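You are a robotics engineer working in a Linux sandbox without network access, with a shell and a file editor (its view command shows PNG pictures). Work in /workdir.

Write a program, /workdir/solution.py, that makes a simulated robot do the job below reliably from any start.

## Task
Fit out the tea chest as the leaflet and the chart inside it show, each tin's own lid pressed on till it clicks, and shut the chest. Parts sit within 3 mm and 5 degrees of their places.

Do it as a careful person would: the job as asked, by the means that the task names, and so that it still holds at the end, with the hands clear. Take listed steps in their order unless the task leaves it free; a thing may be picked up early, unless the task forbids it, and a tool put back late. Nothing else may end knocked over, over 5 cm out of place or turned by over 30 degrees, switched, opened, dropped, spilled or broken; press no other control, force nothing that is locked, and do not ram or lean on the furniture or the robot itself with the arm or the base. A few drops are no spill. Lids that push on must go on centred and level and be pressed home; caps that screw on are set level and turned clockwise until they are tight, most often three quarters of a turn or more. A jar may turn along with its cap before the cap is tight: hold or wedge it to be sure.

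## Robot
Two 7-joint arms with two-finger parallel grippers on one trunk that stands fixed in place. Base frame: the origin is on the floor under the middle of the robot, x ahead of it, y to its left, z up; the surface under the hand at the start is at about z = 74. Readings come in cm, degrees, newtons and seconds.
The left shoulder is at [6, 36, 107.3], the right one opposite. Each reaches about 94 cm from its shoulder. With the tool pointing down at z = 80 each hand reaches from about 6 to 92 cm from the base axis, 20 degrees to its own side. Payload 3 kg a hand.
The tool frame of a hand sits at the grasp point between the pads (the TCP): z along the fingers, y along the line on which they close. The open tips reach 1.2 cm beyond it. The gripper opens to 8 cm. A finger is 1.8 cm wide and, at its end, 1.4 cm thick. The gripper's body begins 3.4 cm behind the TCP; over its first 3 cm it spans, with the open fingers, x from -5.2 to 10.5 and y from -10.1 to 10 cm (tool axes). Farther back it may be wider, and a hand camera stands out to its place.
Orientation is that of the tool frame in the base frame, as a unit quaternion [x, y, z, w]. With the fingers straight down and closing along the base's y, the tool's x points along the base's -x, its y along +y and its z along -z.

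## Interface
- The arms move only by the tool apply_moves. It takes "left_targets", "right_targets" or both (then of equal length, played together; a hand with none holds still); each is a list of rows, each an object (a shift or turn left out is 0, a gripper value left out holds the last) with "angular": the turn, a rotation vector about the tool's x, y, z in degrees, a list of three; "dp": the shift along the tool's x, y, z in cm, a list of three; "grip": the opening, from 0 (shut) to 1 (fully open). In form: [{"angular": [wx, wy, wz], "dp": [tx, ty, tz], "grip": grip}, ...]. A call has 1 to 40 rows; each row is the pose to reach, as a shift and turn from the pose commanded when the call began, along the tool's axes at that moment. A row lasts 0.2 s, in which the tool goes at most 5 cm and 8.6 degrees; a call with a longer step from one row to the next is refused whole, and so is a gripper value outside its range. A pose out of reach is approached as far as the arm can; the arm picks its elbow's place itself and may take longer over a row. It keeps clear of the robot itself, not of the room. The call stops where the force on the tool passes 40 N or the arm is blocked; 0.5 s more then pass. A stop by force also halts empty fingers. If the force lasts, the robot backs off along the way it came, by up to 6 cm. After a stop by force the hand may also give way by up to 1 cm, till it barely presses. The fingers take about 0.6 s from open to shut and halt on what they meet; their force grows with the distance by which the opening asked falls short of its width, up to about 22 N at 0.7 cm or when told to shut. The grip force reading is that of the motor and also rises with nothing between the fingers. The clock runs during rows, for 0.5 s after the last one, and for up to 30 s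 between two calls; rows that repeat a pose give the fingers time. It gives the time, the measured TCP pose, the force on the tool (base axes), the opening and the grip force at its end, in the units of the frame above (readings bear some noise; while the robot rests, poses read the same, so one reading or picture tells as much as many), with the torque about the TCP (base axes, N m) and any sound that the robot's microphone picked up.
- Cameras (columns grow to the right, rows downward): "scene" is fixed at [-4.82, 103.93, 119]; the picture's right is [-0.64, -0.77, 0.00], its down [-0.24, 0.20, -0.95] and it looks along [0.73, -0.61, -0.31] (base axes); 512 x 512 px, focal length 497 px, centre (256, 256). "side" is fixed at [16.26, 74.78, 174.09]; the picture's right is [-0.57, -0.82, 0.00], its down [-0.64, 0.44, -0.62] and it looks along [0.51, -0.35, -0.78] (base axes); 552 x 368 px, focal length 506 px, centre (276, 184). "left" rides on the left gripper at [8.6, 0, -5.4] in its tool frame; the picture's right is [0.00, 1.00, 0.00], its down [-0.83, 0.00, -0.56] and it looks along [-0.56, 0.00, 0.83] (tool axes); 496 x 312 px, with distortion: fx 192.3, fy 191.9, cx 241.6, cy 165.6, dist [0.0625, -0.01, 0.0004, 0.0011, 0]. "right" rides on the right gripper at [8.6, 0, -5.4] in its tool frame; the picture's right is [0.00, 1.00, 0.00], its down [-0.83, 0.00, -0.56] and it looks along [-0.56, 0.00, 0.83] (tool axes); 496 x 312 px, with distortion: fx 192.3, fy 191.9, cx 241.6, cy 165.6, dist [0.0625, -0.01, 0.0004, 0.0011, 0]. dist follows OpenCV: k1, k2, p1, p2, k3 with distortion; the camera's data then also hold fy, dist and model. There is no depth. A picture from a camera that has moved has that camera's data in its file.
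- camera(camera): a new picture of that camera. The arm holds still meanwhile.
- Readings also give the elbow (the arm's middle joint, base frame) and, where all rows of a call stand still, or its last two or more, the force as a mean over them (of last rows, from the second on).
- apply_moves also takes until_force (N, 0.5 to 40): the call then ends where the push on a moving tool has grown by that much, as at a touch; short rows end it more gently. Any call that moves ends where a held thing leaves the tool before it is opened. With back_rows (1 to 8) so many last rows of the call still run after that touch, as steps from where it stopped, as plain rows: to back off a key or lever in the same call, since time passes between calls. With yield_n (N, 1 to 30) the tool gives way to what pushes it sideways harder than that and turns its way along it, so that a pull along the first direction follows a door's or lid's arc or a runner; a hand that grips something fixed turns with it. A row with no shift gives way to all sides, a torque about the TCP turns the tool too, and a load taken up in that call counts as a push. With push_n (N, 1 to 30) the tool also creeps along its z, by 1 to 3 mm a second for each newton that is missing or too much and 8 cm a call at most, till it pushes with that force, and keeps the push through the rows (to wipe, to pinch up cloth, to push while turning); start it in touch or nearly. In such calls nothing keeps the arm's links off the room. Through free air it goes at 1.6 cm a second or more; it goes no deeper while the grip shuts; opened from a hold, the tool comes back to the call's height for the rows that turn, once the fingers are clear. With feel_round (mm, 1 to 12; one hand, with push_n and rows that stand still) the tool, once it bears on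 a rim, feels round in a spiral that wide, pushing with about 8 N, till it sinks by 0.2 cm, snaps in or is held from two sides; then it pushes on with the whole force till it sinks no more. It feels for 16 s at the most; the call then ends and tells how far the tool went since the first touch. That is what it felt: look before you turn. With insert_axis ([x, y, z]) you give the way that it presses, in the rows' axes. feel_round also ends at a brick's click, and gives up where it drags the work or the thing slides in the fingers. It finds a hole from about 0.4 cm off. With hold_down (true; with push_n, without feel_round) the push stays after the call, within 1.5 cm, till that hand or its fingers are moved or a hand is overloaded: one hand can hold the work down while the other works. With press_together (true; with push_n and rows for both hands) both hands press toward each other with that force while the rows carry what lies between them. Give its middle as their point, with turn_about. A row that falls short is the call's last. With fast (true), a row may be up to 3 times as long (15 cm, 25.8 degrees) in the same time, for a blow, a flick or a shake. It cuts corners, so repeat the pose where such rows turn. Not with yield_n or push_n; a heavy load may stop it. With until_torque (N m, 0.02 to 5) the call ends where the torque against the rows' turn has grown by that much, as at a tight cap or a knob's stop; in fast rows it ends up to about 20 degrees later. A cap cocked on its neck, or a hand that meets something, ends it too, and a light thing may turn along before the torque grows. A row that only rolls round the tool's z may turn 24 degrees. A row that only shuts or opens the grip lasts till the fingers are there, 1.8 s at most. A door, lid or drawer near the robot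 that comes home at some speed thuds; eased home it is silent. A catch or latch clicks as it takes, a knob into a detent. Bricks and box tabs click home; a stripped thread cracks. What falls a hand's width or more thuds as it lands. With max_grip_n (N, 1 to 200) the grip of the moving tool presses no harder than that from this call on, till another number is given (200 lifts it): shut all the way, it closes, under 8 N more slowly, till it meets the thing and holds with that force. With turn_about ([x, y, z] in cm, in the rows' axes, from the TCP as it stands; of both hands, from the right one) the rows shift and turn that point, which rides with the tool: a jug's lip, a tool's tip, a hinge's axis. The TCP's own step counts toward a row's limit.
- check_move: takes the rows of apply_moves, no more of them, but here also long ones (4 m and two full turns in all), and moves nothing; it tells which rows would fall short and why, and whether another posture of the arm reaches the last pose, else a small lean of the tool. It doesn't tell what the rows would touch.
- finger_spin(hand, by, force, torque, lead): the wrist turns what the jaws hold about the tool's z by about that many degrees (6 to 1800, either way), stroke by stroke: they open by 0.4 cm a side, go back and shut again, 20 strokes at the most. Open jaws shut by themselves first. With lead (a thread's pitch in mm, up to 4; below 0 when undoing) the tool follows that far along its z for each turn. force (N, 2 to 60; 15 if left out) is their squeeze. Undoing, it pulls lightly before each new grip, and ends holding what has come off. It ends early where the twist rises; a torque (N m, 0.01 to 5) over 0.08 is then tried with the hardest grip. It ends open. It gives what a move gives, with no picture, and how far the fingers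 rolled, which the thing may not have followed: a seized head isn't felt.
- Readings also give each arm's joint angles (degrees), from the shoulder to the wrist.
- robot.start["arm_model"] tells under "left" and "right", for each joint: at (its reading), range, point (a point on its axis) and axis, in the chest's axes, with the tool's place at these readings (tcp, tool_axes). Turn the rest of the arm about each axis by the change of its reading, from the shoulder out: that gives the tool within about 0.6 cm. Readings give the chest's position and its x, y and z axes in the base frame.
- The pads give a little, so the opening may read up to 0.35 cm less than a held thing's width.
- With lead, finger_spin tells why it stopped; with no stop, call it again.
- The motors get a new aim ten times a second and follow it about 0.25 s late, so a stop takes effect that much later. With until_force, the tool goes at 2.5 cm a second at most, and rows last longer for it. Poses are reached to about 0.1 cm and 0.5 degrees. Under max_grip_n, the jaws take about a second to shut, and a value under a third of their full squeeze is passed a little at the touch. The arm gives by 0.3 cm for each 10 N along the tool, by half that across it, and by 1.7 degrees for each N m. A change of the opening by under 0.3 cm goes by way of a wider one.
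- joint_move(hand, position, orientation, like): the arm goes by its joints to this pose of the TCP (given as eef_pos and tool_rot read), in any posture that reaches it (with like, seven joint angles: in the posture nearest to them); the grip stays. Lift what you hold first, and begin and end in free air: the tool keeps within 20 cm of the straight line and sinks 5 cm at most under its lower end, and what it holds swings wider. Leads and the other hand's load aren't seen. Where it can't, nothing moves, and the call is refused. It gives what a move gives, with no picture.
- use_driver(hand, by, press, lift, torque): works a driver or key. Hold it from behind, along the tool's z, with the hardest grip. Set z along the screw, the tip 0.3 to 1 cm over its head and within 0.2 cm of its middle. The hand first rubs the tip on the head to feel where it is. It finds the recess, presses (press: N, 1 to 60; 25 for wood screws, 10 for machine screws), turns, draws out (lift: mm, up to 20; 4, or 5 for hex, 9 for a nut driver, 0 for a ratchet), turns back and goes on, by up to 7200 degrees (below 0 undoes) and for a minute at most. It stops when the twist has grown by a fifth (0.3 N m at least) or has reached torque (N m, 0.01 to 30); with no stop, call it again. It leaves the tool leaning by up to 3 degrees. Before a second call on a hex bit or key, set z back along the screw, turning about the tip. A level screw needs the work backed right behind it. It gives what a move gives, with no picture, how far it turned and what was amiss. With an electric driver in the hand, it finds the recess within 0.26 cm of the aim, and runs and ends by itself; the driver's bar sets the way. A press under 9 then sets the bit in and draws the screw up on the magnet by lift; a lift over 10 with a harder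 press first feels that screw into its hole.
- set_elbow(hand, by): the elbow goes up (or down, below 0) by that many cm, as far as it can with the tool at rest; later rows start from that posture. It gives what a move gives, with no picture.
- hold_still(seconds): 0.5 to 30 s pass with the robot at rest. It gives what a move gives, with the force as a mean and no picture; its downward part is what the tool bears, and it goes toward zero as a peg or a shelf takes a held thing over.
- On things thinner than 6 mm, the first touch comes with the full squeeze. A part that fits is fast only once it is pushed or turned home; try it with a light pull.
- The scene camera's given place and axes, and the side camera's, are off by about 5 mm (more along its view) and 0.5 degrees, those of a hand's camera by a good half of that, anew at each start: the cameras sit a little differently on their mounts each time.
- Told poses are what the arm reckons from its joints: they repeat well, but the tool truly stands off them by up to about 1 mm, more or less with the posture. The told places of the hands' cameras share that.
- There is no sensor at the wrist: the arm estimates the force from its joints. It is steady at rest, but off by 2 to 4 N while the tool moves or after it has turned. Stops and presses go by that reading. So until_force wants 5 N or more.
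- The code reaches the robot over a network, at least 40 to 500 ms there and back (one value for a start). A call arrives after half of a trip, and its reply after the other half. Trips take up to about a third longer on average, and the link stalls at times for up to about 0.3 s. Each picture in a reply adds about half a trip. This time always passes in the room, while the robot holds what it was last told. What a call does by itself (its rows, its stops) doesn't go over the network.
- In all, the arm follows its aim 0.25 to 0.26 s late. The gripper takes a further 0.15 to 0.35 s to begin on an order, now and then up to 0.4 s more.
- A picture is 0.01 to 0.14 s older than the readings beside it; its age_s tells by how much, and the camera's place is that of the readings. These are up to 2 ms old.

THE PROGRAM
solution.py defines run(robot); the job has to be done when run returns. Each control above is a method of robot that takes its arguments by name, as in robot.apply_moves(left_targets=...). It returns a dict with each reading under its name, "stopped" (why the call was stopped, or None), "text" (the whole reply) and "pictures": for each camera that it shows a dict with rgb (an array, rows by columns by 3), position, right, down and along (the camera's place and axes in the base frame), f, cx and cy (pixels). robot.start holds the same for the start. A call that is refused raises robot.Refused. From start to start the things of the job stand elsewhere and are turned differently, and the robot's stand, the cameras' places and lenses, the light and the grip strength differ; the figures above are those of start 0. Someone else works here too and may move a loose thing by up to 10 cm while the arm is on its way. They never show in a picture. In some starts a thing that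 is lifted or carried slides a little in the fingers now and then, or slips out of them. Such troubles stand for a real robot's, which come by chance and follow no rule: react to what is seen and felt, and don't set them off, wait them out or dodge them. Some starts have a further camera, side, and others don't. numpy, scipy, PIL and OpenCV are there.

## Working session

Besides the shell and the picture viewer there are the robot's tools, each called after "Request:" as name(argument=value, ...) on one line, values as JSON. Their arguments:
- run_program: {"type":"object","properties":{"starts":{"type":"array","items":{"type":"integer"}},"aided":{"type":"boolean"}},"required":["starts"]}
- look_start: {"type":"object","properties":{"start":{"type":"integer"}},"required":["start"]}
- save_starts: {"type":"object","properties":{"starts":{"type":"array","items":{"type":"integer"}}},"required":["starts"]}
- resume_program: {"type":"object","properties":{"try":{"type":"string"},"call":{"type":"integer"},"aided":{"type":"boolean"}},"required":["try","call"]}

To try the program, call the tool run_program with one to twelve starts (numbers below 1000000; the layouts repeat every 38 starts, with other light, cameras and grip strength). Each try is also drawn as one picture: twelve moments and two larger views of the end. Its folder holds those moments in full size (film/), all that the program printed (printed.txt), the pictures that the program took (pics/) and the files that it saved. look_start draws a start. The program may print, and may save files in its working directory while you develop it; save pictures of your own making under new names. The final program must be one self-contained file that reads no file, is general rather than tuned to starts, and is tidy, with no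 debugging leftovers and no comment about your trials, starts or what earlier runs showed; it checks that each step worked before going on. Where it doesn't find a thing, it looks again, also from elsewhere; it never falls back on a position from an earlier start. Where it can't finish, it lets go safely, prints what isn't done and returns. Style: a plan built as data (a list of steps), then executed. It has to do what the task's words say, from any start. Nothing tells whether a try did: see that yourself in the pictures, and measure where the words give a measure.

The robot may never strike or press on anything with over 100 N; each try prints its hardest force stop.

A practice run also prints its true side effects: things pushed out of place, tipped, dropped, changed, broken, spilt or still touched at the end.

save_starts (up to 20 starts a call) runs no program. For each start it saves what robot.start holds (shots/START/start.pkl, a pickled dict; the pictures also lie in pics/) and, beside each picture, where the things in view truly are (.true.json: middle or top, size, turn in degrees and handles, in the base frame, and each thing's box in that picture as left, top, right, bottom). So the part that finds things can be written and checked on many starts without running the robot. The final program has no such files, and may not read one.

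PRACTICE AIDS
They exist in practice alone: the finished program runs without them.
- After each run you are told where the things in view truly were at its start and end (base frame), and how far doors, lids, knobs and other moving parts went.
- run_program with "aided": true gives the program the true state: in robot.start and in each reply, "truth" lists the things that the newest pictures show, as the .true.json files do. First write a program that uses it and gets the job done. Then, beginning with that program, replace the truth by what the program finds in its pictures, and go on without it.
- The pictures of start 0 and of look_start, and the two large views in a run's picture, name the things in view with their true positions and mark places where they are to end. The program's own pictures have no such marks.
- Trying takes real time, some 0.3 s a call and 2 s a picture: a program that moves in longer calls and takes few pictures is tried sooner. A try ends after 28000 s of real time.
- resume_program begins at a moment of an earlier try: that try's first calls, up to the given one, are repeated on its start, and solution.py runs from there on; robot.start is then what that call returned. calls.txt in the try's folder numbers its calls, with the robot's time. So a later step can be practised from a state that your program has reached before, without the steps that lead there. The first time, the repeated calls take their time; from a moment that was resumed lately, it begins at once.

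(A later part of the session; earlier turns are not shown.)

```bash
cd /workdir && cat src/p1_core.py src/p2_hand.py
```

```text
import colorsys
import copy
from dataclasses import dataclass

import cv2
import numpy as np
from scipy.optimize import linear_sum_assignment
from scipy.spatial.transform import Rotation

X, Y, Z = np.eye(3)


# ------------------------------------------------------------------ geometry

def unit(v):
    v = np.asarray(v, float)
    return v / np.linalg.norm(v, axis=-1, keepdims=True)


def turn(axis, degrees):
    return Rotation.from_rotvec(unit(axis) * np.radians(degrees)).as_matrix()


def wrap(degrees, period=360.0):
    return (degrees + period / 2) % period - period / 2


class Pose:
    """A rigid frame: origin p and axes R."""

    def __init__(self, p=(0, 0, 0), R=np.eye(3)):
        self.p, self.R = np.array(p, float), R

    @staticmethod
    def flat(x, y, z, yaw=0.0):
        return Pose((x, y, z), turn(Z, yaw))

    def __call__(self, points):
        return np.asarray(points, float) @ self.R.T + self.p

    def __mul__(self, other):
        return Pose(self(other.p), self.R @ other.R)

    def inverse(self):
        return Pose(-self.R.T @ self.p, self.R.T)

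    def moved(self, shift):
        return Pose(self.p + shift, self.R)

    def nudged(self, step):
        """Shifted (cm) and turned (degrees) along and about its own axes."""
        return self * Pose(step[:3], Rotation.from_rotvec(step[3:], degrees=True).as_matrix())

    def spin(self):
        return Rotation.from_matrix(self.R).as_rotvec(degrees=True)

    @property
    def yaw(self):
        return np.degrees(np.arctan2(self.R[1, 0], self.R[0, 0]))

    @property
    def heading(self):
        """The yaw of a tool pose, as tool() takes it."""
        return np.degrees(np.arctan2(-self.R[0, 1], self.R[1, 1]))

    @property
    def tilt(self):
        return np.degrees(np.arccos(np.clip(self.R[2, 2], -1, 1)))


def tool(point, yaw=0.0, pitch=0.0):
    """Fingers down and camera towards the robot, then turned by yaw.
    A positive pitch points the fingers away from the camera's side."""
    return Pose(point, turn(Z, yaw) @ np.diag([-1.0, 1.0, -1.0]) @ turn(Y, -pitch))


def between(start, end, step):
    """Poses along the straight way, at most step cm and twice as many degrees apart."""
    way = start.inverse() * end
    n = int(max(np.linalg.norm(way.p) / step, np.linalg.norm(way.spin()) / (2 * step))) + 1
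    return [start.nudged(np.r_[way.p, way.spin()] * (i + 1) / n) for i in range(n)]


def corners(low, high):
    return np.array([[x, y, z] for x in (low[0], high[0]) for y in (low[1], high[1])
                     for z in (low[2], high[2])], float)


# ------------------------------------------------------------------- pictures

class View:
    """A hand camera's picture with its lens and the state of the hand."""

    def __init__(self, picture, hand):
        self.hand, self.tool, self.opening = hand, hand.pose, hand.opening
        self.rgb = np.asarray(picture["rgb"], np.float32)
        self.smooth = cv2.GaussianBlur(self.rgb, (0, 0), 0.7)
        u, _, v = np.linalg.svd(np.array([picture[k] for k in ("right", "down", "along")], float).T)
        self.told = Pose(picture["position"], u @ v)
        self.focal = np.array([picture["f"], picture.get("fy", picture["f"])])
        self.centre = np.array([picture["cx"], picture["cy"]]) - 0.5
        self.dist = np.array(picture.get("dist", np.zeros(5)), float)
        self.free = self.without_fingers()

    @property
    def camera(self):
        return self.told * self.hand.mount

    def project(self, points):
        q = self.camera.inverse()(points)
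        depth = np.maximum(q[..., 2], 0.05)
        x, y = np.clip(q[..., 0] / depth, -1.8, 1.8), np.clip(q[..., 1] / depth, -1.8, 1.8)
        k1, k2, p1, p2, k3 = self.dist
        r2 = x * x + y * y
        gain = 1 + r2 * (k1 + r2 * (k2 + r2 * k3))
        bent = np.stack([x * gain + 2 * p1 * x * y + p2 * (r2 + 2 * x * x),
                         y * gain + p1 * (r2 + 2 * y * y) + 2 * p2 * x * y], -1)
        return bent * self.focal + self.centre

    def blot(self, mask, points):
        cv2.fillConvexPoly(mask, cv2.convexHull(np.round(self.project(points)).astype(np.int32)), 0)

    def without(self, points):
        """The same view with the body round these points left out."""
        view = copy.copy(self)
        view.free = np.ones_like(self.free)
        self.blot(view.free, points)
        view.free = cv2.erode(view.free, np.ones((7, 7), np.uint8)) * self.free
        return view

    def without_fingers(self):
        mask = np.ones(self.rgb.shape[:2], np.uint8)
        for side in (-1, 1):
            for low, high in (((-1, -0.1, -0.8), (1, 1.5, 1.3)), ((-1.1, 0.6, -1.7), (1.1, 2.2, -0.5)),
                              ((-1.2, 1.0, -3.4), (1.2, 2.8, -1.5))):
                self.blot(mask, self.tool((corners(low, high) + Y * self.opening / 2) * (1, side, 1)))
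        mask[[0, -1]], mask[:, [0, -1]] = 0, 0
        return cv2.erode(mask, np.ones((5, 5), np.uint8))

    def sample(self, image, pixels):
        """Values of an image of this view at an array of pixels; zero outside."""
        flat = pixels.reshape(-1, 2).astype(np.float32)
        padded = np.concatenate([flat, np.zeros((1024 - len(flat) % 1024, 2), np.float32)])
        values = cv2.remap(image, padded.reshape(-1, 1024, 2), None, cv2.INTER_LINEAR)
        return values.reshape(len(padded), -1)[:len(flat)].reshape(pixels.shape[:-1] + image.shape[2:])

    def sees(self, points):
        return self.sample(self.free, self.project(points)) > 0

    def colours(self, points):
        """The colours at those of the points that are in view."""
        return self.sample(self.smooth, self.project(points))[self.sees(points)]


# ------------------------------------------------ fitting outlines to pictures

def line(start, end, bright, signed=True, step=0.4):
    """Edge samples, one a row: place, tangent, way to the brighter side, whether that is known."""
    start, end = np.asarray(start, float), np.asarray(end, float)
    n = max(2, int(np.linalg.norm(end - start) / step))
    places = start + np.outer((np.arange(n) + 0.5) / n, end - start)
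    return np.hstack([places, np.tile([*unit(end - start), *bright, signed], (n, 1))])


def ring(centre, radius, outward, signed=True, n=40):
    """Samples of a level circle; outward is 1 where it is brighter outside, -1 where inside."""
    a = np.arange(n) * 2 * np.pi / n
    out = np.stack([np.cos(a), np.sin(a), 0 * a], 1)
    return np.hstack([centre + radius * out, np.cross(Z, out), outward * out, np.full((n, 1), signed)])


def placed(edges, pose):
    return np.hstack([pose(edges[:, :3]), edges[:, 3:6] @ pose.R.T, edges[:, 6:9] @ pose.R.T, edges[:, 9:]])


def box_edges(low, high, eye):
    """Yields start, end and the two faces' normals, each with whether it faces the eye."""
    bounds = np.array([low, high], float)
    for along in range(3):
        i, j = (k for k in range(3) if k != along)
        for a in (0, 1):
            for b in (0, 1):
                ends = bounds.copy()
                ends[:, i], ends[:, j] = bounds[a, i], bounds[b, j]
                normals = np.eye(3)[i] * (2 * a - 1), np.eye(3)[j] * (2 * b - 1)
                yield ends[0], ends[1], [(n, n @ unit(eye - ends.mean(0))) for n in normals]


@dataclass
class Fit:
    pose: Pose
    support: float      # share of the samples in view that lie on an edge
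    count: int          # number of those that do


def match(view, edges, span, image):
    """Looks across each sample, up to span pixels, for the edge in the image.
    Gives the samples in view, the pixels found, the way across, and whether an edge is there."""
    edges = edges[view.sees(edges[:, :3])]
    if not len(edges):
        return edges, np.zeros((0, 2)), np.zeros((0, 2)), np.zeros(0, bool)
    at = view.project(edges[:, :3])
    along = unit(view.project(edges[:, :3] + 0.02 * edges[:, 3:6]) - at + 1e-9)
    across = along[:, ::-1] * (1, -1)
    brighter = view.project(edges[:, :3] + 0.02 * edges[:, 6:9]) - at
    across *= np.where(np.sum(across * brighter, 1) < 0, -1, 1)[:, None]
    steps = np.arange(-span - 1.5, span + 1.6, 0.5)
    grid = (at[:, None, None] + steps[:, None, None] * across[:, None, None]
            + np.array([-1.0, 0, 1])[:, None] * along[:, None, None])
    profile = view.sample(image, grid).mean(2).reshape(len(at), len(steps), -1)
    slope, steps = (profile[:, 4:] - profile[:, :-4]) / 2, steps[2:-2]
    strength = np.where(edges[:, 9:] > 0, slope.mean(2), np.sqrt((slope ** 2).mean(2)))
    left, mid, right = strength[:, :-2], strength[:, 1:-1], strength[:, 2:]
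    peaks = np.where((mid >= left) & (mid > right), mid, 0)
    best = np.argmax(peaks / (1 + (steps[1:-1] / span) ** 2), 1)
    row = np.arange(len(at)), best
    shift = 0.25 * (right[row] - left[row]) / np.maximum(2 * mid[row] - left[row] - right[row], 1e-6)
    found = at + (steps[1:-1][best] + np.clip(shift, -0.5, 0.5))[:, None] * across
    return edges, found, across, (peaks[row] > MIN_EDGE) & (view.sample(view.free, found) > 0)


MIN_EDGE = 1.6


def fit(views, outline, pose, sigma, spans=(5, 3, 2, 2), image=lambda view: view.smooth, calibrate=False):
    """Moves pose until outline(eye) lies on the edges in the views. sigma tells how far the pose
    may be off along and about its axes. With calibrate, the camera's mount is fitted along."""
    hand, sigma = views[0].hand, np.array([*sigma, *(MOUNT_SIGMA if calibrate else [0] * 6)], float)
    free, first, mount = sigma > 0, pose, hand.mount
    images, x = [image(view) for view in views], np.zeros(np.count_nonzero(sigma))

    def apply(x):
        step = np.zeros(12)
        step[free] = x * sigma[free]
        hand.mount = mount.nudged(step[6:])
        return first.nudged(step[:6])

    def misses(x):
        now = apply(x)
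        return np.concatenate([np.sum((view.project(now(places)) - found) * across, 1)
                               for view, places, found, across in pairs])

    for span in spans:
        pairs, seen, back = [], 0, pose.inverse()
        for view, values in zip(views, images):
            edges, found, across, ok = match(view, placed(outline(back(view.camera.p)), pose), span, values)
            pairs.append((view, back(edges[ok, :3]), found[ok], across[ok]))
            seen += len(edges)
        for _ in range(4):
            miss = misses(x)
            slopes = np.stack([misses(x + 1e-3 * e) - miss for e in np.eye(len(x))], 1) / 1e-3
            weighted = slopes.T / (1 + (miss / (0.22 * span)) ** 2) ** 2
            x = x - np.linalg.solve(weighted @ slopes + np.eye(len(x)), weighted @ miss + x)
        pose = apply(x)
    count = np.count_nonzero(np.abs(misses(x)) < 1.0)
    return Fit(pose, count / max(seen, 1), count)


MOUNT_SIGMA = (0.5, 0.5, 0.7, 0.5, 0.5, 0.5)
# ---------------------------------------------------------------------- hands

class Hand:
    """One arm with its gripper and camera."""

    def __init__(self, robot, side):
        self.robot, self.side, self.mount = robot, side, Pose()
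        self.shoulder = np.add(robot.start["chest position"], (6, 36 if side == "left" else -36, 0))
        self.read(robot.start)

    def read(self, reply):
        self.pose = Pose(reply[f"{self.side}_eef_pos"],
                         Rotation.from_quat(reply[f"{self.side}_tool_rot"]).as_matrix())
        self.opening = reply[f"{self.side}_grip_width"]
        self.force = np.array(reply[f"{self.side}_wrist_force"], float)
        self.stopped, self.text = reply["stopped"], reply["text"]
        self.heard = " ".join(row for row in reply["text"].splitlines() if row.startswith("heard"))

    def play(self, rows, **options):
        try:
            self.read(self.robot.apply_moves(**{f"{self.side}_targets": rows}, **options))
        except self.robot.Refused as refusal:
            self.stopped = f"refused ({refusal})"
        return not self.stopped

    def move(self, *goals, opening=None, step=4.0, **options):
        """Goes through the goals in straight lines, step cm a row. Tells whether it got through."""
        poses = [self.pose]
        for goal in goals:
            poses += between(poses[-1], goal, step)
        grip = {} if opening is None else {"grip": opening / 8}
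        for first in range(1, len(poses), 40):
            ways = [self.pose.inverse() * pose for pose in poses[first:first + 40]]
            if not self.play([{"dp": w.p.tolist(), "angular": w.spin().tolist(), **grip} for w in ways], **options):
                return False
            if np.linalg.norm(self.pose.p - poses[:first + 40][-1].p) > 1.5:
                self.stopped = "short of its goal"
                return False
        return True

    def settle(self, goal):
        """Takes out what a move has left of its way."""
        for _ in range(2):
            miss = self.pose.inverse() * goal
            if np.linalg.norm(miss.p) < 0.08 and np.linalg.norm(miss.spin()) < 0.4:
                break
            self.move(self.pose.nudged(0.7 * np.r_[miss.p, miss.spin()]), step=1.0)

    def grip(self, opening, **options):
        self.play([{"grip": opening / 8}], **options)

    def look(self):
        return View(self.robot.camera(camera=self.side)["pictures"][self.side], self)

    def spare_reach(self, pose):
        """How much farther (cm) the arm could stretch at this pose."""
        wrist = pose((0, 0, -20.7)) - self.shoulder
        along = wrist @ pose.R[:, 2]
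        return 71.2 - np.hypot(along, np.sqrt(wrist @ wrist - along ** 2) - 8.8)
```

```bash
cd /workdir && cat src/p3_shapes.py src/p4_things.py
```

```text
# ------------------------------------------------------- searching the table

AREA = np.array([[40.0, -35.0], [100.0, 85.0]])
DENSITY = 3     # grid points per cm


def edge_field(views, z, low, high):
    """The edges of a level plane on a grid: strength and twice the direction as complex numbers."""
    xs, ys = (np.arange(a, b, 1 / DENSITY) for a, b in zip(low, high))
    grid = np.stack([*np.meshgrid(xs, ys, indexing="ij"), np.full((len(xs), len(ys)), z)], -1)
    total, weight = 0, 0.5
    for view in views:
        pixels = view.project(grid)
        plane = cv2.GaussianBlur(view.sample(view.smooth, pixels), (0, 0), 0.6)
        dx, dy = np.gradient(plane, axis=(0, 1))
        slope = dx + 1j * dy
        seen = cv2.erode(view.sample(view.free, pixels), np.ones((3, 3), np.uint8))
        near = seen * np.clip(unit(view.camera.p - grid)[..., 2], 0, 1) ** 2
        total = total + near * (slope ** 2).sum(2) / ((np.abs(slope) ** 2).sum(2) + 80)
        weight = weight + near
    return total / weight


def search(views, edges, z, yaws=(0,), area=AREA, count=4):
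    """The likeliest upright poses at height z for a thing with these level edges."""
    edges = edges[np.abs(edges[:, 5]) < 0.1]
    pad = int(np.linalg.norm(edges[:, :2], axis=1).max()) + 1
    heights = edges[:, 2].round(2)
    fields = {h: edge_field(views, z + h, area[0] - pad, area[1] + pad) for h in set(heights)}
    rows, columns = ((area[1] - area[0]) * DENSITY).astype(int)
    scores = np.zeros((len(yaws), rows, columns), np.float32)
    for score, yaw in zip(scores, yaws):
        for h, (x, y, _, tx, ty, *_) in zip(heights, placed(edges, Pose.flat(0, 0, 0, yaw))):
            i, j = round((x + pad) * DENSITY), round((y + pad) * DENSITY)
            score -= (fields[h][i:i + rows, j:j + columns] * complex(tx, -ty) ** 2).real
    best = scores.max(0)
    peaks = np.argwhere(best == cv2.dilate(best, np.ones((3 * DENSITY, 3 * DENSITY), np.uint8)))
    peaks = sorted(peaks, key=lambda ij: -best[tuple(ij)])[:count]
    return [Pose.flat(*(area[0] + ij / DENSITY), z, yaws[scores[:, ij[0], ij[1]].argmax()]) for ij in peaks]


# ---------------------------------------------------- the things and their shapes

# The chest's frame lies on the table under its middle, with x towards the hinge.
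CHEST_HALF = (6.92, 13.07)
RIM, LINER, FLOOR = 5.4, 5.19, 1.0
LINER_HALF = (5.88, 12.09)
CELL = 6.2
HINGE = (7.05, 0, 5.45)
COVER_OPEN = 103.6
COVER_LOW, COVER_HIGH = (-13.85, -13.07, 0.05), (-0.16, 13.07, 3.22)
OVERHEAD = -3.0     # an eye behind this x sees the chest from above rather than from the front
CHART_DEPTH = 2.75
CHART_DISCS = {(row, column): (-up, (1.5 - column) * 5.91, CHART_DEPTH)
               for row, up in enumerate((10.53, 4.92)) for column in range(4)}


def cover_frame(angle):
    return Pose(HINGE, turn(Y, angle))


def chest_outline(eye):
    (x, y), (inner_x, inner_y), edges = CHEST_HALF, LINER_HALF, []
    for start, end, ((n1, facing1), (n2, facing2)) in box_edges((-x, -y, 0.23), (x, y, RIM), eye):
        if start[1] != end[1] and (start[0] > 0 or eye[0] > OVERHEAD):
            continue
        if (facing1 > 0) != (facing2 > 0):
            edges.append(line(start, end, n1 + n2, step=0.7))
        elif facing1 > 0 and n2[2] > 0:
            edges.append(line(start, end, -n1, step=0.7))
    for side in (-1, 1):
        if side > 0 or eye[0] > OVERHEAD:
            for low in np.arange(-2, 2) * CELL + 0.7:
                edges.append(line((side * inner_x, low, LINER), (side * inner_x, low + 4.8, LINER), side * X, step=0.7))
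        if eye[1] * side < inner_y - 2:
            for low in (-5.2, 0.7):
                edges.append(line((low, side * inner_y, LINER), (low + 4.5, side * inner_y, LINER), side * Y, step=0.7))
    return np.vstack(edges)


def cover_outline(eye):
    edges = []
    for start, end, ((n1, facing1), (n2, facing2)) in box_edges(COVER_LOW, COVER_HIGH, eye):
        if min(start[0], end[0]) > -1 or eye[2] > 0 and end[2] == COVER_LOW[2]:
            continue
        if (facing1 > 0) != (facing2 > 0):
            edges.append(line(start, end, n1 + n2, step=0.7))
        elif facing1 > 0 and n2[2] > 0:
            edges.append(line(start, end, -n1, step=0.7))
    if eye[2] < -4:
        edges += [ring(centre, 1.48, 1, n=16) for centre in CHART_DISCS.values()]
        edges.append(line((-1.28, -11, CHART_DEPTH), (-1.28, 11, CHART_DEPTH), -X, step=0.7))
    return np.vstack(edges)


def open_chest_outline(angle, eye):
    cover = cover_frame(angle)
    if eye[0] > OVERHEAD:
        return chest_outline(eye)
    return np.vstack([chest_outline(eye), placed(cover_outline(cover.inverse()(eye)), cover)])


def rectangle(x, y, z):
    points = np.array([(-x, -y, z), (x, -y, z), (x, y, z), (-x, y, z)])
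    return np.vstack([line(a, b, unit(a + b - 2 * z * Z), step=0.8) for a, b in zip(points, np.roll(points, 1, 0))])


def block(low, high, step):
    """Points all over the faces of a box."""
    axes = [np.linspace(a, b, int(np.ceil((b - a) / step)) + 1) for a, b in zip(low, high)]
    points = np.stack(np.meshgrid(*axes), -1).reshape(-1, 3)
    return points[np.any(np.isclose(points, low) | np.isclose(points, high), 1)]


@dataclass(frozen=True)
class Box:
    low: tuple
    high: tuple

    def gap(self, points):
        return np.max(np.maximum(self.low - points, points - self.high), -1)


@dataclass(frozen=True)
class Round:
    """A turned thing; its frame lies in the middle of its foot."""
    height: float
    radius: float
    top: tuple          # radius and height of the top's edge
    rings: tuple        # the same for the edges that show on the near side
    walls: tuple        # radius, lower and upper end of its straight parts

    def gap(self, points):
        return np.maximum(np.hypot(points[..., 0], points[..., 1]) - self.radius,
                          np.abs(points[..., 2] - self.height / 2) - self.height / 2)

    def points(self, hidden=0.0):
        return np.vstack([ring(Z * z, self.radius, 1, n=16)[:, :3] for z in (hidden, self.height)])

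    def template(self):
        return np.vstack([ring(Z * z, r, 1, n=24) for r, z in (self.top, *self.rings)])

    def outline(self, eye, hidden=0.0):
        """The edges above the height hidden."""
        edges, reach = [ring(Z * self.top[1], self.top[0], 1, False)], np.hypot(*eye[:2])
        for r, z in self.rings:
            samples = ring(Z * z, r, 1, False)
            edges.append(samples[samples[:, 6:8] @ eye[:2] > r + 0.15 * reach])
        for r, low, high in self.walls:
            if reach > 1.5 * r:
                for side in (-1, 1):
                    out = turn(Z, side * np.degrees(np.arccos(r / reach))) @ unit(eye * (1, 1, 0))
                    edges.append(line(r * out + Z * low, r * out + Z * high, out, False, step=0.3))
        edges = np.vstack(edges)
        return edges[edges[:, 2] >= hidden]


@dataclass(frozen=True)
class Plate:
    """A divider; its frame lies in the middle of its lower edge, with y along it."""
    length: float
    slots: tuple        # where its upper edge is slotted
    offset: float       # how far from its middle it is gripped
    height: float = 4.0
    radius: float = 0.3

    def bounds(self, hidden=0.0):
        return (-self.radius, -self.length / 2, hidden), (self.radius, self.length / 2, self.height)

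    def gap(self, points):
        return Box(*self.bounds()).gap(points)

    def points(self):
        return block(*self.bounds(), 2.0)

    def groove_edges(self):
        """What shows of its empty grooves."""
        y, z = self.length / 2, LINER - FLOOR
        return np.vstack([line((x, side * (y - 0.36), z), (x, side * (y - 0.02), z), x * X, step=0.1)
                          for x in (-0.48, 0.48) for side in (-1, 1)])

    def top_edges(self):
        """What shows of it between the cells."""
        return np.vstack([line((x, y - 1.8, self.height), (x, y + 1.8, self.height), -x * X, step=0.6)
                          for x in (-self.radius, self.radius)
                          for y in np.arange(CELL / 2 - self.length // CELL * CELL / 2, self.length / 2, CELL)])

    def outline(self, eye, hidden=0.0):
        """The edges above the height hidden."""
        edges = []
        for start, end, ((n1, facing1), (n2, facing2)) in box_edges(*self.bounds(hidden), eye):
            step = 0.3 if start[1] == end[1] else 0.5
            if (facing1 > 0) != (facing2 > 0) and not (hidden and end[2] == hidden):
                edges.append(line(start, end, n1 + n2, False, step))
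            elif facing1 > 0.3 and n2[2] > 0 and facing2 > 0.3:
                edges.append(line(start, end, n2, True, step))
        for middle in self.slots:
            if abs(eye[0]) > 2 * abs(eye[1] - middle):
                for side in (-1, 1):
                    x, y = -self.radius * np.sign(eye[0] * side * (eye[1] - middle)), middle + 0.35 * side
                    edges.append(line((x, y, 2.4), (x, y, 3.7), Y, False, 0.3))
        return np.vstack(edges)


TIN = Round(6.2, 2.5, (2.19, 6.25), ((2.27, 4.94), (2.5, 0.11)), ((2.52, 0.4, 4.8),))
JAR = Round(6.4, 2.4, (2.27, 6.4), ((2.27, 5.32), (2.35, 0.22)), ((2.37, 0.6, 4.2),))
INFUSER = Round(6.6, 2.5, (2.37, 6.61), ((2.28, 4.88),), ((2.49, 5.5, 6.4), (2.25, 0.8, 4.0)))
LID = Round(1.4, 2.65, (2.62, 1.35), ((2.59, 0.05),), ((2.6, 0.2, 1.2),))
LONG = Plate(24.9, (-CELL, 0, CELL), 1.7)
SHORT = Plate(12.5, (), 2.0)
CHEST_BOX = Box((-CHEST_HALF[0], -CHEST_HALF[1], 0), (*CHEST_HALF, RIM))
KNOB, KNOB_WIDTH = np.array([-15.15, 0, 1.7]), 1.5
COVER_BOXES = [Box((-14.2, -13.4, CHART_DEPTH), (0, 13.4, 3.8)), Box((-14.2, -13.4, 0), (-13.25, 13.4, 3.8)),
               Box((-14.2, 12.5, 0), (0, 13.4, 3.8)), Box((-14.2, -13.4, 0), (0, -12.5, 3.8)),
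               Box(KNOB - (0.5, 0.7, 0.7), KNOB + (1.0, 0.7, 0.7))]

# The parts tray's frame lies on the table under its middle, with x towards the long divider.
TRAY_HALF = (15.5, 14.5)
TRAY_TOP = 0.9
RAIL_HEIGHT, RAILS_WIDTH = 1.0, 2.3
HOLDERS = {"long divider": (13.73, 0), "first short divider": (3.7, 0),
           "second short divider": (8.73, 7.5), "third short divider": (8.73, -7.5)}
GROOVES = {"long divider": Pose(Z * FLOOR), "second short divider": Pose.flat(0, CELL, FLOOR, 90),
           "third short divider": Pose.flat(0, 0, FLOOR, 90), "first short divider": Pose.flat(0, -CELL, FLOOR, 90)}

HAND_BODY = np.vstack([block((-1.7, -10.1, -10), (1.7, 10.1, -3.4), 1.2),
                       block((-2.5, -8.0, -10), (2.5, 8.0, -3.4), 1.5),
                       block((-3.15, -5.0, -10), (3.15, 5.0, -3.4), 1.5),
                       block((-5.2, -1.3, -8), (-3.15, 1.3, -3.4), 1.5),
                       block((6.0, -2.2, -9), (10.3, 2.2, -4.0), 1.2),
                       block((-4.5, -4.5, -22), (4.5, 4.5, -10), 2.3)])
FINGER = np.vstack([block((-0.9, 0, -0.6), (0.9, 1.4, 1.2), 0.6), block((-1.0, 0.9, -3.4), (1.0, 2.5, -1.2), 0.8)])


def hand_points(opening):
    finger = FINGER + Y * opening / 2
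    return np.vstack([HAND_BODY, finger, finger * (1, -1, 1)])


def tray_outline(dividers, eye=None):
    edges = [rectangle(*TRAY_HALF, TRAY_TOP)]
    for name in dividers:
        frame = Pose((*HOLDERS[name], TRAY_TOP))
        plate = LONG if name.startswith("long") else SHORT
        edges.append(placed(plate.outline(frame.inverse()(eye), RAIL_HEIGHT + 0.2), frame))
    return np.vstack(edges)
# ------------------------------------------------------- telling things apart

TEAS = {"green": (55, 105, 50), "red": (140, 38, 29), "yellow": (160, 122, 32),
        "blue": (40, 70, 108), "white": (165, 155, 137), "purple": (103, 55, 110)}
TEA_LEAVES, HONEY, GOLD, STEEL, HOLLOW = (58, 46, 32), (130, 72, 17), (130, 93, 28), (75, 68, 58), (40, 37, 32)


@dataclass(eq=False)
class Thing:
    name: str
    shape: object
    side: tuple = None      # its colours
    top: tuple = None
    label: float = 0.0      # the angle from the middle of its label to either end
    pose: Pose = None       # where it was seen last
    fitted: bool = False


def parts_list():
    things = [Thing(name, LONG if name.startswith("long") else SHORT) for name in HOLDERS]
    things += [Thing(f"{tea} tin", TIN, np.multiply(colour, 0.7), TEA_LEAVES, 60.3 if tea == "white" else 67.3)
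               for tea, colour in TEAS.items()]
    things += [Thing("honey jar", JAR, HONEY, GOLD, 61.5), Thing("infuser", INFUSER, STEEL, HOLLOW)]
    things += [Thing(f"{tea} lid", LID, colour, colour) for tea, colour in TEAS.items()]
    return {thing.name: thing for thing in things}


def tint(rgb):
    hue, saturation, value = colorsys.rgb_to_hsv(*np.add(rgb, 0.5))
    return np.array([saturation * np.cos(2 * np.pi * hue), saturation * np.sin(2 * np.pi * hue), 0.12 * np.log(value)])


def unlike(colours, paint):
    """How far the colours seen are from a paint."""
    return np.linalg.norm(tint(np.median(colours, 0)) - tint(paint)) if len(colours) > 3 else 0.3


def mismatch(views, pose, thing):
    """How far the colours of a turned thing at this pose are from those of the given thing."""
    shape = thing.shape
    top = pose(np.vstack([ring(Z * shape.height, r, 1, n=12)[:, :3] for r in (0.7, 1.5)]))
    wall = placed(np.vstack([ring(Z * z, shape.radius, 1) for z in ((0.7,) if shape is LID else (4.45, 4.7))]), pose)
    sides = [view.colours(wall[np.sum(unit(view.camera.p - wall[:, :3]) * wall[:, 6:9], 1) > 0.4, :3])
             for view in views]
    tops = np.vstack([view.colours(top) for view in views])
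    if shape is LID:
        return unlike(tops, thing.top)
    return 0.6 * unlike(np.vstack(sides), thing.side) + 0.4 * unlike(tops, thing.top)


def unrolled(view, pose, radius, angles, heights):
    """How pale the wall of a turned thing is, by height and by angle in its own frame."""
    around = radius * np.stack([np.cos(np.radians(angles)), np.sin(np.radians(angles)), 0 * angles], 1)
    return np.log(view.sample(view.smooth, view.project(pose(around + heights[:, None, None] * Z))).min(2) + 8)


def bearing(view, pose):
    return np.degrees(np.arctan2(*pose.inverse()(view.camera.p)[1::-1]))


def label_yaw(view, thing):
    """The yaw of a thing whose label faces along its -x, or None where no end of the label shows.
    On the white tin only the label's printed frame stands out, and the print tells which end that is."""
    pose, shape, plain = Pose(thing.pose.p), thing.shape, thing.name == "white tin"
    angles = bearing(view, pose) + np.arange(-60, 60.1, 0.5)
    paper = unrolled(view, pose, shape.radius, angles, np.arange(1.7, 3.4 if shape is JAR else 3.9, 0.08))
    at = [paper[:, k:k + len(angles) - 32] for k in range(0, 33, 8)]
    if plain:
        marks = [np.minimum(at[1], at[3]) - at[2]]
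    else:
        marks = [(at[3] - np.maximum(at[0], at[1])) / 4, (at[1] - np.maximum(at[3], at[4])) / 4]
    scores = cv2.GaussianBlur(np.percentile(marks, 35, axis=1), (13, 1), 1.5)
    falling, end = np.unravel_index(scores.argmax(), scores.shape)
    if scores.max() < 0.025 or not 4 < end < scores.shape[1] - 5:
        return None
    if plain:
        rough = np.abs(np.diff(unrolled(view, pose, shape.radius, angles, np.arange(1.0, 4.7, 0.15)), 2, axis=0))
        falling = rough[:, max(end - 32, 0):end + 8].mean() > rough[:, end + 24:end + 64].mean()
    return wrap(angles[end + 16] - (thing.label if falling else -thing.label) - 180)


def label_turn(shape, before, now):
    """By how much a label has gone round between two sightings, each a view and the pose of the thing in it.
    Also tells how alike the two are."""

    def wall(view, pose, reach, rise):
        band = unrolled(view, pose, shape.radius, bearing(*now) + np.arange(-reach, reach + 0.1, 0.5),
                        np.arange(2.6 - rise, 2.6 + rise, 0.05))
        return band - cv2.blur(band, (31, 1))

    scores = cv2.matchTemplate(wall(*now, 55, 1.4), wall(*before, 35, 1.1), cv2.TM_CCOEFF_NORMED).max(0)
    return scores.argmax() / 2 - 20, scores.max()
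```

```bash
cd /workdir && cat src/p5_cell.py
```

```text
# ------------------------------------------------- the table and what is on it

class Setback(Exception):
    """A step went wrong."""


TABLE_GUESS = 74.0
SURVEY = [tool((62, y, 103), 0, -8) for y in (58, 40, 22, 4)]
LOW_SURVEY = [tool((56, y, 94), 0, 8) for y in (-2, 26, 50, 64)]
CHEST_LOOKS = [tool((-6, -4, 20), 45, 0), tool((-8, 0, 19), 0, -10), tool((-8, 0, 11), 0, 25),
               tool((-5, 5, 16), -45, 5), tool((-5, 3, 14), -90, 0)]
PARKED = tool((35, -19, 105))
CARRY = 8.6     # height over the table of the lowest point of a travelling hand and its load
GUARD = 7       # the push (N) at which a careful move ends


class Bench:
    """What is known of the table, and how the left hand gets about on it."""

    def __init__(self, robot):
        self.left, self.right = Hand(robot, "left"), Hand(robot, "right")
        self.things = parts_list()
        self.chest = self.tray = self.tray_home = None
        self.angle, self.chart = COVER_OPEN, {}
        self.load = self.in_hand = self.taken_from = self.sighting = None

    @property
    def table(self):
        return TABLE_GUESS if self.chest is None else self.chest.p[2]

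    @property
    def cover(self):
        return self.chest * cover_frame(self.angle)

    def held(self):
        return self.left.pose * self.in_hand

    def holding(self):
        return abs(self.left.opening - 2 * self.load.shape.radius) < min(0.6, self.load.shape.radius)

    def room(self, poses, opening, but=()):
        """The least gap between the left hand at these poses, with its load, and anything known."""
        points = hand_points(opening)
        if self.load:
            points = np.vstack([points, self.in_hand(self.load.shape.points())])
        points = np.vstack([pose(points) for pose in poses])
        solids = [(self.cover, box) for box in COVER_BOXES]
        solids += [] if CHEST_BOX in but else [(self.chest, CHEST_BOX)]
        solids += [(thing.pose, thing.shape) for thing in self.things.values()
                   if thing.pose is not None and thing is not self.load and thing not in but]
        return min(shape.gap(frame.inverse()(points)).min() for frame, shape in solids)

    def travel(self, goal, opening=None):
        """Up, across by the lowest way that is clear of the cover, and down to the goal."""
        hand = self.left
        lowest = self.held()(self.load.shape.points())[:, 2].min() if self.load else hand.pose.p[2] - 1.5
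        level = self.table + CARRY + hand.pose.p[2] - lowest

        def raised(pose, z):
            return pose.moved(Z * max(z - pose.p[2], 0))

        def in_front(pose, x, y):
            return Pose(self.chest(np.clip(self.chest.inverse()(pose.p), (-99, -y, 0), (x, y, 99))), pose.R)

        def room(poses):
            return self.room(poses, max(hand.opening, opening or 0))

        start, end = raised(hand.pose, level), raised(goal, level)
        routes = [[start, end],
                  *([start, in_front(start, x, y), in_front(end, x, y), end] for y in (22, 28) for x in (-4, -9)),
                  [start, raised(start, level + 14), raised(end, level + 14), end]]
        need, rooms = min(1.5, room([start, end]) - 0.1), []
        for route in routes:
            rooms.append(room([pose for a, b in zip(route, route[1:]) for pose in between(a, b, 2.5)]))
            if rooms[-1] >= need:
                break
        if min(max(rooms), room([goal])) < 0.5: _say("   note tight", _r(rooms), _r(room([goal])))
        if min(max(rooms), room([goal])) < -0.1:
            raise Setback("something is in the left hand's way")
        route = [hand.pose, *routes[int(np.argmax(rooms))], goal]
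        route = [b for a, b in zip(route, route[1:]) if len(between(a, b, 0.05)) > 1]
        self.go(*route, opening=opening)

    def go(self, *goals, **options):
        """A move of the left hand that has to get through, load and all."""
        through = self.left.move(*goals, **options)
        if self.load and not self.holding():
            raise Setback(f"the {self.load.name} has left the hand")
        if not through:
            raise Setback(f"the left hand was {self.left.stopped}")

    def get_clear(self):
        """Lifts the left hand and takes it away from whatever it is near."""
        hand = self.left
        hand.move(hand.pose.moved(Z * 4), step=1)
        pose, route = hand.pose, []
        while len(route) < 8 and self.room([pose], hand.opening) < 1.5:
            ways = [Z, *(turn(Z, yaw) @ X for yaw in range(0, 360, 45))]
            pose = max((pose.moved(way) for way in ways), key=lambda pose: self.room([pose], hand.opening))
            route.append(pose)
        hand.move(*route)

    def park_right(self):
        """The right hand goes aside, from under the left arm, and then up."""
        aside = self.right.pose.moved((-4, min(2 - self.right.pose.p[1], 0), 0))
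        if np.linalg.norm(self.right.pose.p - PARKED.p) > 2 and not self.right.move(aside.moved(Z * 3), PARKED):
            raise Setback(f"the right hand was {self.right.stopped}")

    def fitness(self, pose):
        """From 1.5 for a pose of the left hand that is well clear and in reach, down to 0 for one that barely is."""
        return min(self.room([pose, pose.moved(Z * 4)], 8), self.left.spare_reach(pose) + 1.5, 1.5)

    def look_from(self, poses, opening=8):
        """A picture from the first of the poses that is clear and in reach."""
        self.travel(max(poses, key=self.fitness), None if self.load else opening)
        return self.left.look()

    def sweep(self, poses):
        return [self.look_from([pose]) for pose in poses if self.fitness(pose) > 0.5]

    # ---- the chest

    def search_chest(self, views):
        template = np.vstack([rectangle(*CHEST_HALF, RIM), rectangle(*LINER_HALF, LINER)])
        guesses = search(views, template, self.table, np.arange(-90, 90, 3))
        loose = 0.5 if self.chest is None else 0
        return max((fit(views, self.outline, pose, (1, 1, loose, 0, 0, 3), (7, 5, 3, 2))
                    for pose in guesses), key=lambda found: found.support)

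    def find_chest(self):
        self.right.move(PARKED, opening=8)
        views = []
        for poses in (SURVEY, [pose.moved((-8, -9, 5)) for pose in SURVEY]):
            for pose in poses:
                self.left.move(pose, opening=8)
                views.append(self.left.look())
            best = self.search_chest(views)
            if best.support > 0.5:
                self.chest = fit(views, self.outline, best.pose, (1, 1, 0.3, 0, 0, 3), (4, 3), calibrate=True).pose
                return views
        raise Setback("the chest is not to be seen")

    def calibrate(self, views):
        """Fits the chest and the left camera's mount to views from all round and to a touch on the chest's floor."""
        hand, views = self.left, list(views)
        for pose in CHEST_LOOKS:
            views.append(self.look_from([self.chest * pose]))
            self.chest = fit(views, self.outline, self.chest, (1, 1, 0.3, 0, 0, 3), (8, 6, 4, 3), calibrate=True).pose
            self.check_chest(views[-1])
        self.travel(self.chest * tool((-1, 0, RIM + 3)), opening=0.5)
        self.go(self.chest * tool((-1, 0, FLOOR + 2.2)), step=0.5, until_force=GUARD)
        if hand.move(hand.pose.moved(Z * -2), step=0.15, until_force=5):
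            raise Setback("the chest's floor is not to be felt")
        self.chest = self.chest.moved(Z * (hand.pose.p[2] - 1.2 - FLOOR - self.table))
        found = fit(views, self.outline, self.chest, (1, 1, 0, 0, 0, 3), (3, 2, 1.5), calibrate=True)
        self.chest = found.pose
        if found.support < 0.65:
            raise Setback("the views of the chest don't agree")
        return views

    def read_chart(self, views):
        items = [thing for thing in self.things.values() if thing.shape in (TIN, JAR, INFUSER)]
        views = [view for view in views if abs(self.chest.inverse()(view.camera.p)[1]) < 16]
        costs = [[unlike(np.vstack([view.colours(self.cover(ring(centre, 0.7, 1, n=12)[:, :3])) for view in views]),
                         thing.side) for thing in items] for centre in CHART_DISCS.values()]
        cells, chosen = linear_sum_assignment(np.square(costs))
        return {cell: items[k] for cell, k in zip(CHART_DISCS, chosen)}

    def outline(self, eye):
        """The edges of the chest as it is now."""
        edges = [open_chest_outline(self.angle, eye)]
        for name, place in GROOVES.items():
            divider = self.things[name]
            if divider.fitted or eye[0] > OVERHEAD:
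                edges.append(placed(divider.shape.top_edges() if divider.fitted else divider.shape.groove_edges(), place))
        return np.vstack(edges)

    def check_chest(self, view):
        """Follows the chest by one picture of the left hand."""
        found = fit([self.unobscured(view)], self.outline, self.chest, (0.5, 0.5, 0.05, 0, 0, 1.5), (5, 3, 2, 1.5))
        if found.support < 0.35:
            raise Setback("the chest is not where it was")
        self.follow_chest(Pose((*found.pose.p[:2], self.table), found.pose.R))

    def follow_chest(self, pose):
        for thing in self.things.values():
            if thing.fitted:
                thing.pose = pose * self.chest.inverse() * thing.pose
        self.chest = pose

    def unobscured(self, view, but=None):
        """The view without the load and what stands out of the chest."""
        if self.load and self.load is not but:
            view = view.without(self.held()(self.load.shape.points()))
        for thing in self.chart.values():
            if thing.fitted and thing is not but:
                view = view.without(thing.pose(thing.shape.points(RIM - FLOOR + 0.3)))
        return view

    # ---- the loose things

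    def stand(self, views, thing, guess):
        """Fits a turned thing upright on the table or on a tray."""
        loose = fit(views, thing.shape.outline, guess, (0.6, 0.6, 0.4, 0, 0, 0), (5, 3, 2))
        z = self.table + (TRAY_TOP if loose.pose.p[2] > self.table + TRAY_TOP / 2 else 0)
        return fit(views, thing.shape.outline, Pose((*loose.pose.p[:2], z), guess.R), (0.4, 0.4, 0, 0, 0, 0), (3, 2, 1.5))

    def recognise(self, views, things, area=AREA, count=20):
        """Shares out what the views show among these turned things. Gives the pose of each that is found."""
        model = LID if things[0].shape is LID else TIN
        guesses = search(views, model.template(), self.table + TRAY_TOP, area=area, count=count)
        options = []
        for guess in guesses:
            near = sorted(views, key=lambda view: np.linalg.norm(view.camera.p - guess.p))[:3]
            if CHEST_BOX.gap(self.chest.inverse()(guess.p + Z)) < 0 or not any(v.sees(guess.p + Z) for v in near):
                continue
            fits = {thing.shape: thing for thing in things}
            fits = {shape: self.stand(near, thing, guess) for shape, thing in fits.items()}
            best = max(fits.values(), key=lambda found: found.support)
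            if best.support > 0.42 and best.count > 25:
                costs = [mismatch(near, fits[thing.shape].pose, thing) + 0.3 * (1 - fits[thing.shape].support)
                         for thing in things]
                options.append((best.support, best.pose.p, [fits[thing.shape].pose for thing in things], costs))
        options.sort(key=lambda option: -option[0])
        options = [option for i, option in enumerate(options)
                   if all(np.linalg.norm(option[1] - other[1]) > 4 for other in options[:i])]
        costs = np.array([option[3] for option in options]).reshape(-1, len(things))
        return {things[k]: options[i][2][k] for i, k in zip(*linear_sum_assignment(np.minimum(costs, 0.45)))
                if costs[i, k] < 0.45}

    def peers(self, thing):
        """The loose turned things that could be taken for this one, itself included."""
        return [other for other in self.things.values() if isinstance(other.shape, Round) and not other.fitted
                and (other.shape is LID) == (thing.shape is LID)]

    def take_stock(self, views):
        for lids in (False, True):
            things = [thing for thing in self.things.values() if isinstance(thing.shape, Round)
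                      and not thing.fitted and (thing.shape is LID) == lids]
            found = self.recognise(views, things) if things else {}
            for thing in things:
                thing.pose = found.get(thing)

    def find_tray(self, views):
        """Finds the tray, near its last place if it has one, and takes the dividers to be in their holders."""
        area = AREA if self.tray is None else self.tray.p[:2] + np.array([[-14], [14]])
        names = [name for name in HOLDERS if not self.things[name].fitted and self.things[name] is not self.load]
        guesses = search(views, tray_outline(()), self.table, np.arange(-45, 45, 3), area)
        best = max((fit(views, lambda eye: tray_outline(names, eye), pose, (1, 1, 0, 0, 0, 3), (6, 4, 3, 2))
                    for pose in guesses), key=lambda found: found.support)
        if best.support < 0.4:
            raise Setback("the tray of the dividers is not to be seen")
        self.tray, self.tray_home = best.pose, self.tray_home or best.pose
        for name in names:
            self.things[name].pose = self.tray * Pose((*HOLDERS[name], TRAY_TOP))

    def survey(self):
        """Looks over the whole table again and finds what has moved."""
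        views = [self.unobscured(view) for view in self.sweep(SURVEY)]
        found = fit(views, self.outline, self.chest, (1, 1, 0, 0, 0, 3), (6, 4, 3, 2))
        if found.support < 0.55:
            found = max(found, self.search_chest(views), key=lambda found: found.support)
        if found.support < 0.4:
            raise Setback("the chest is not to be seen")
        self.follow_chest(found.pose)
        if not self.load:
            views += self.sweep(LOW_SURVEY)
            self.find_tray(views)
            self.take_stock(views)

    def follow_tray(self, pose):
        """Takes the tray, and all that stands on it, to be at this pose now."""
        for thing in self.things.values():
            if thing.pose is not None and np.all(np.abs(self.tray.inverse()(thing.pose.p)[:2]) < TRAY_HALF):
                thing.pose = pose * self.tray.inverse() * thing.pose
        self.tray = pose
```

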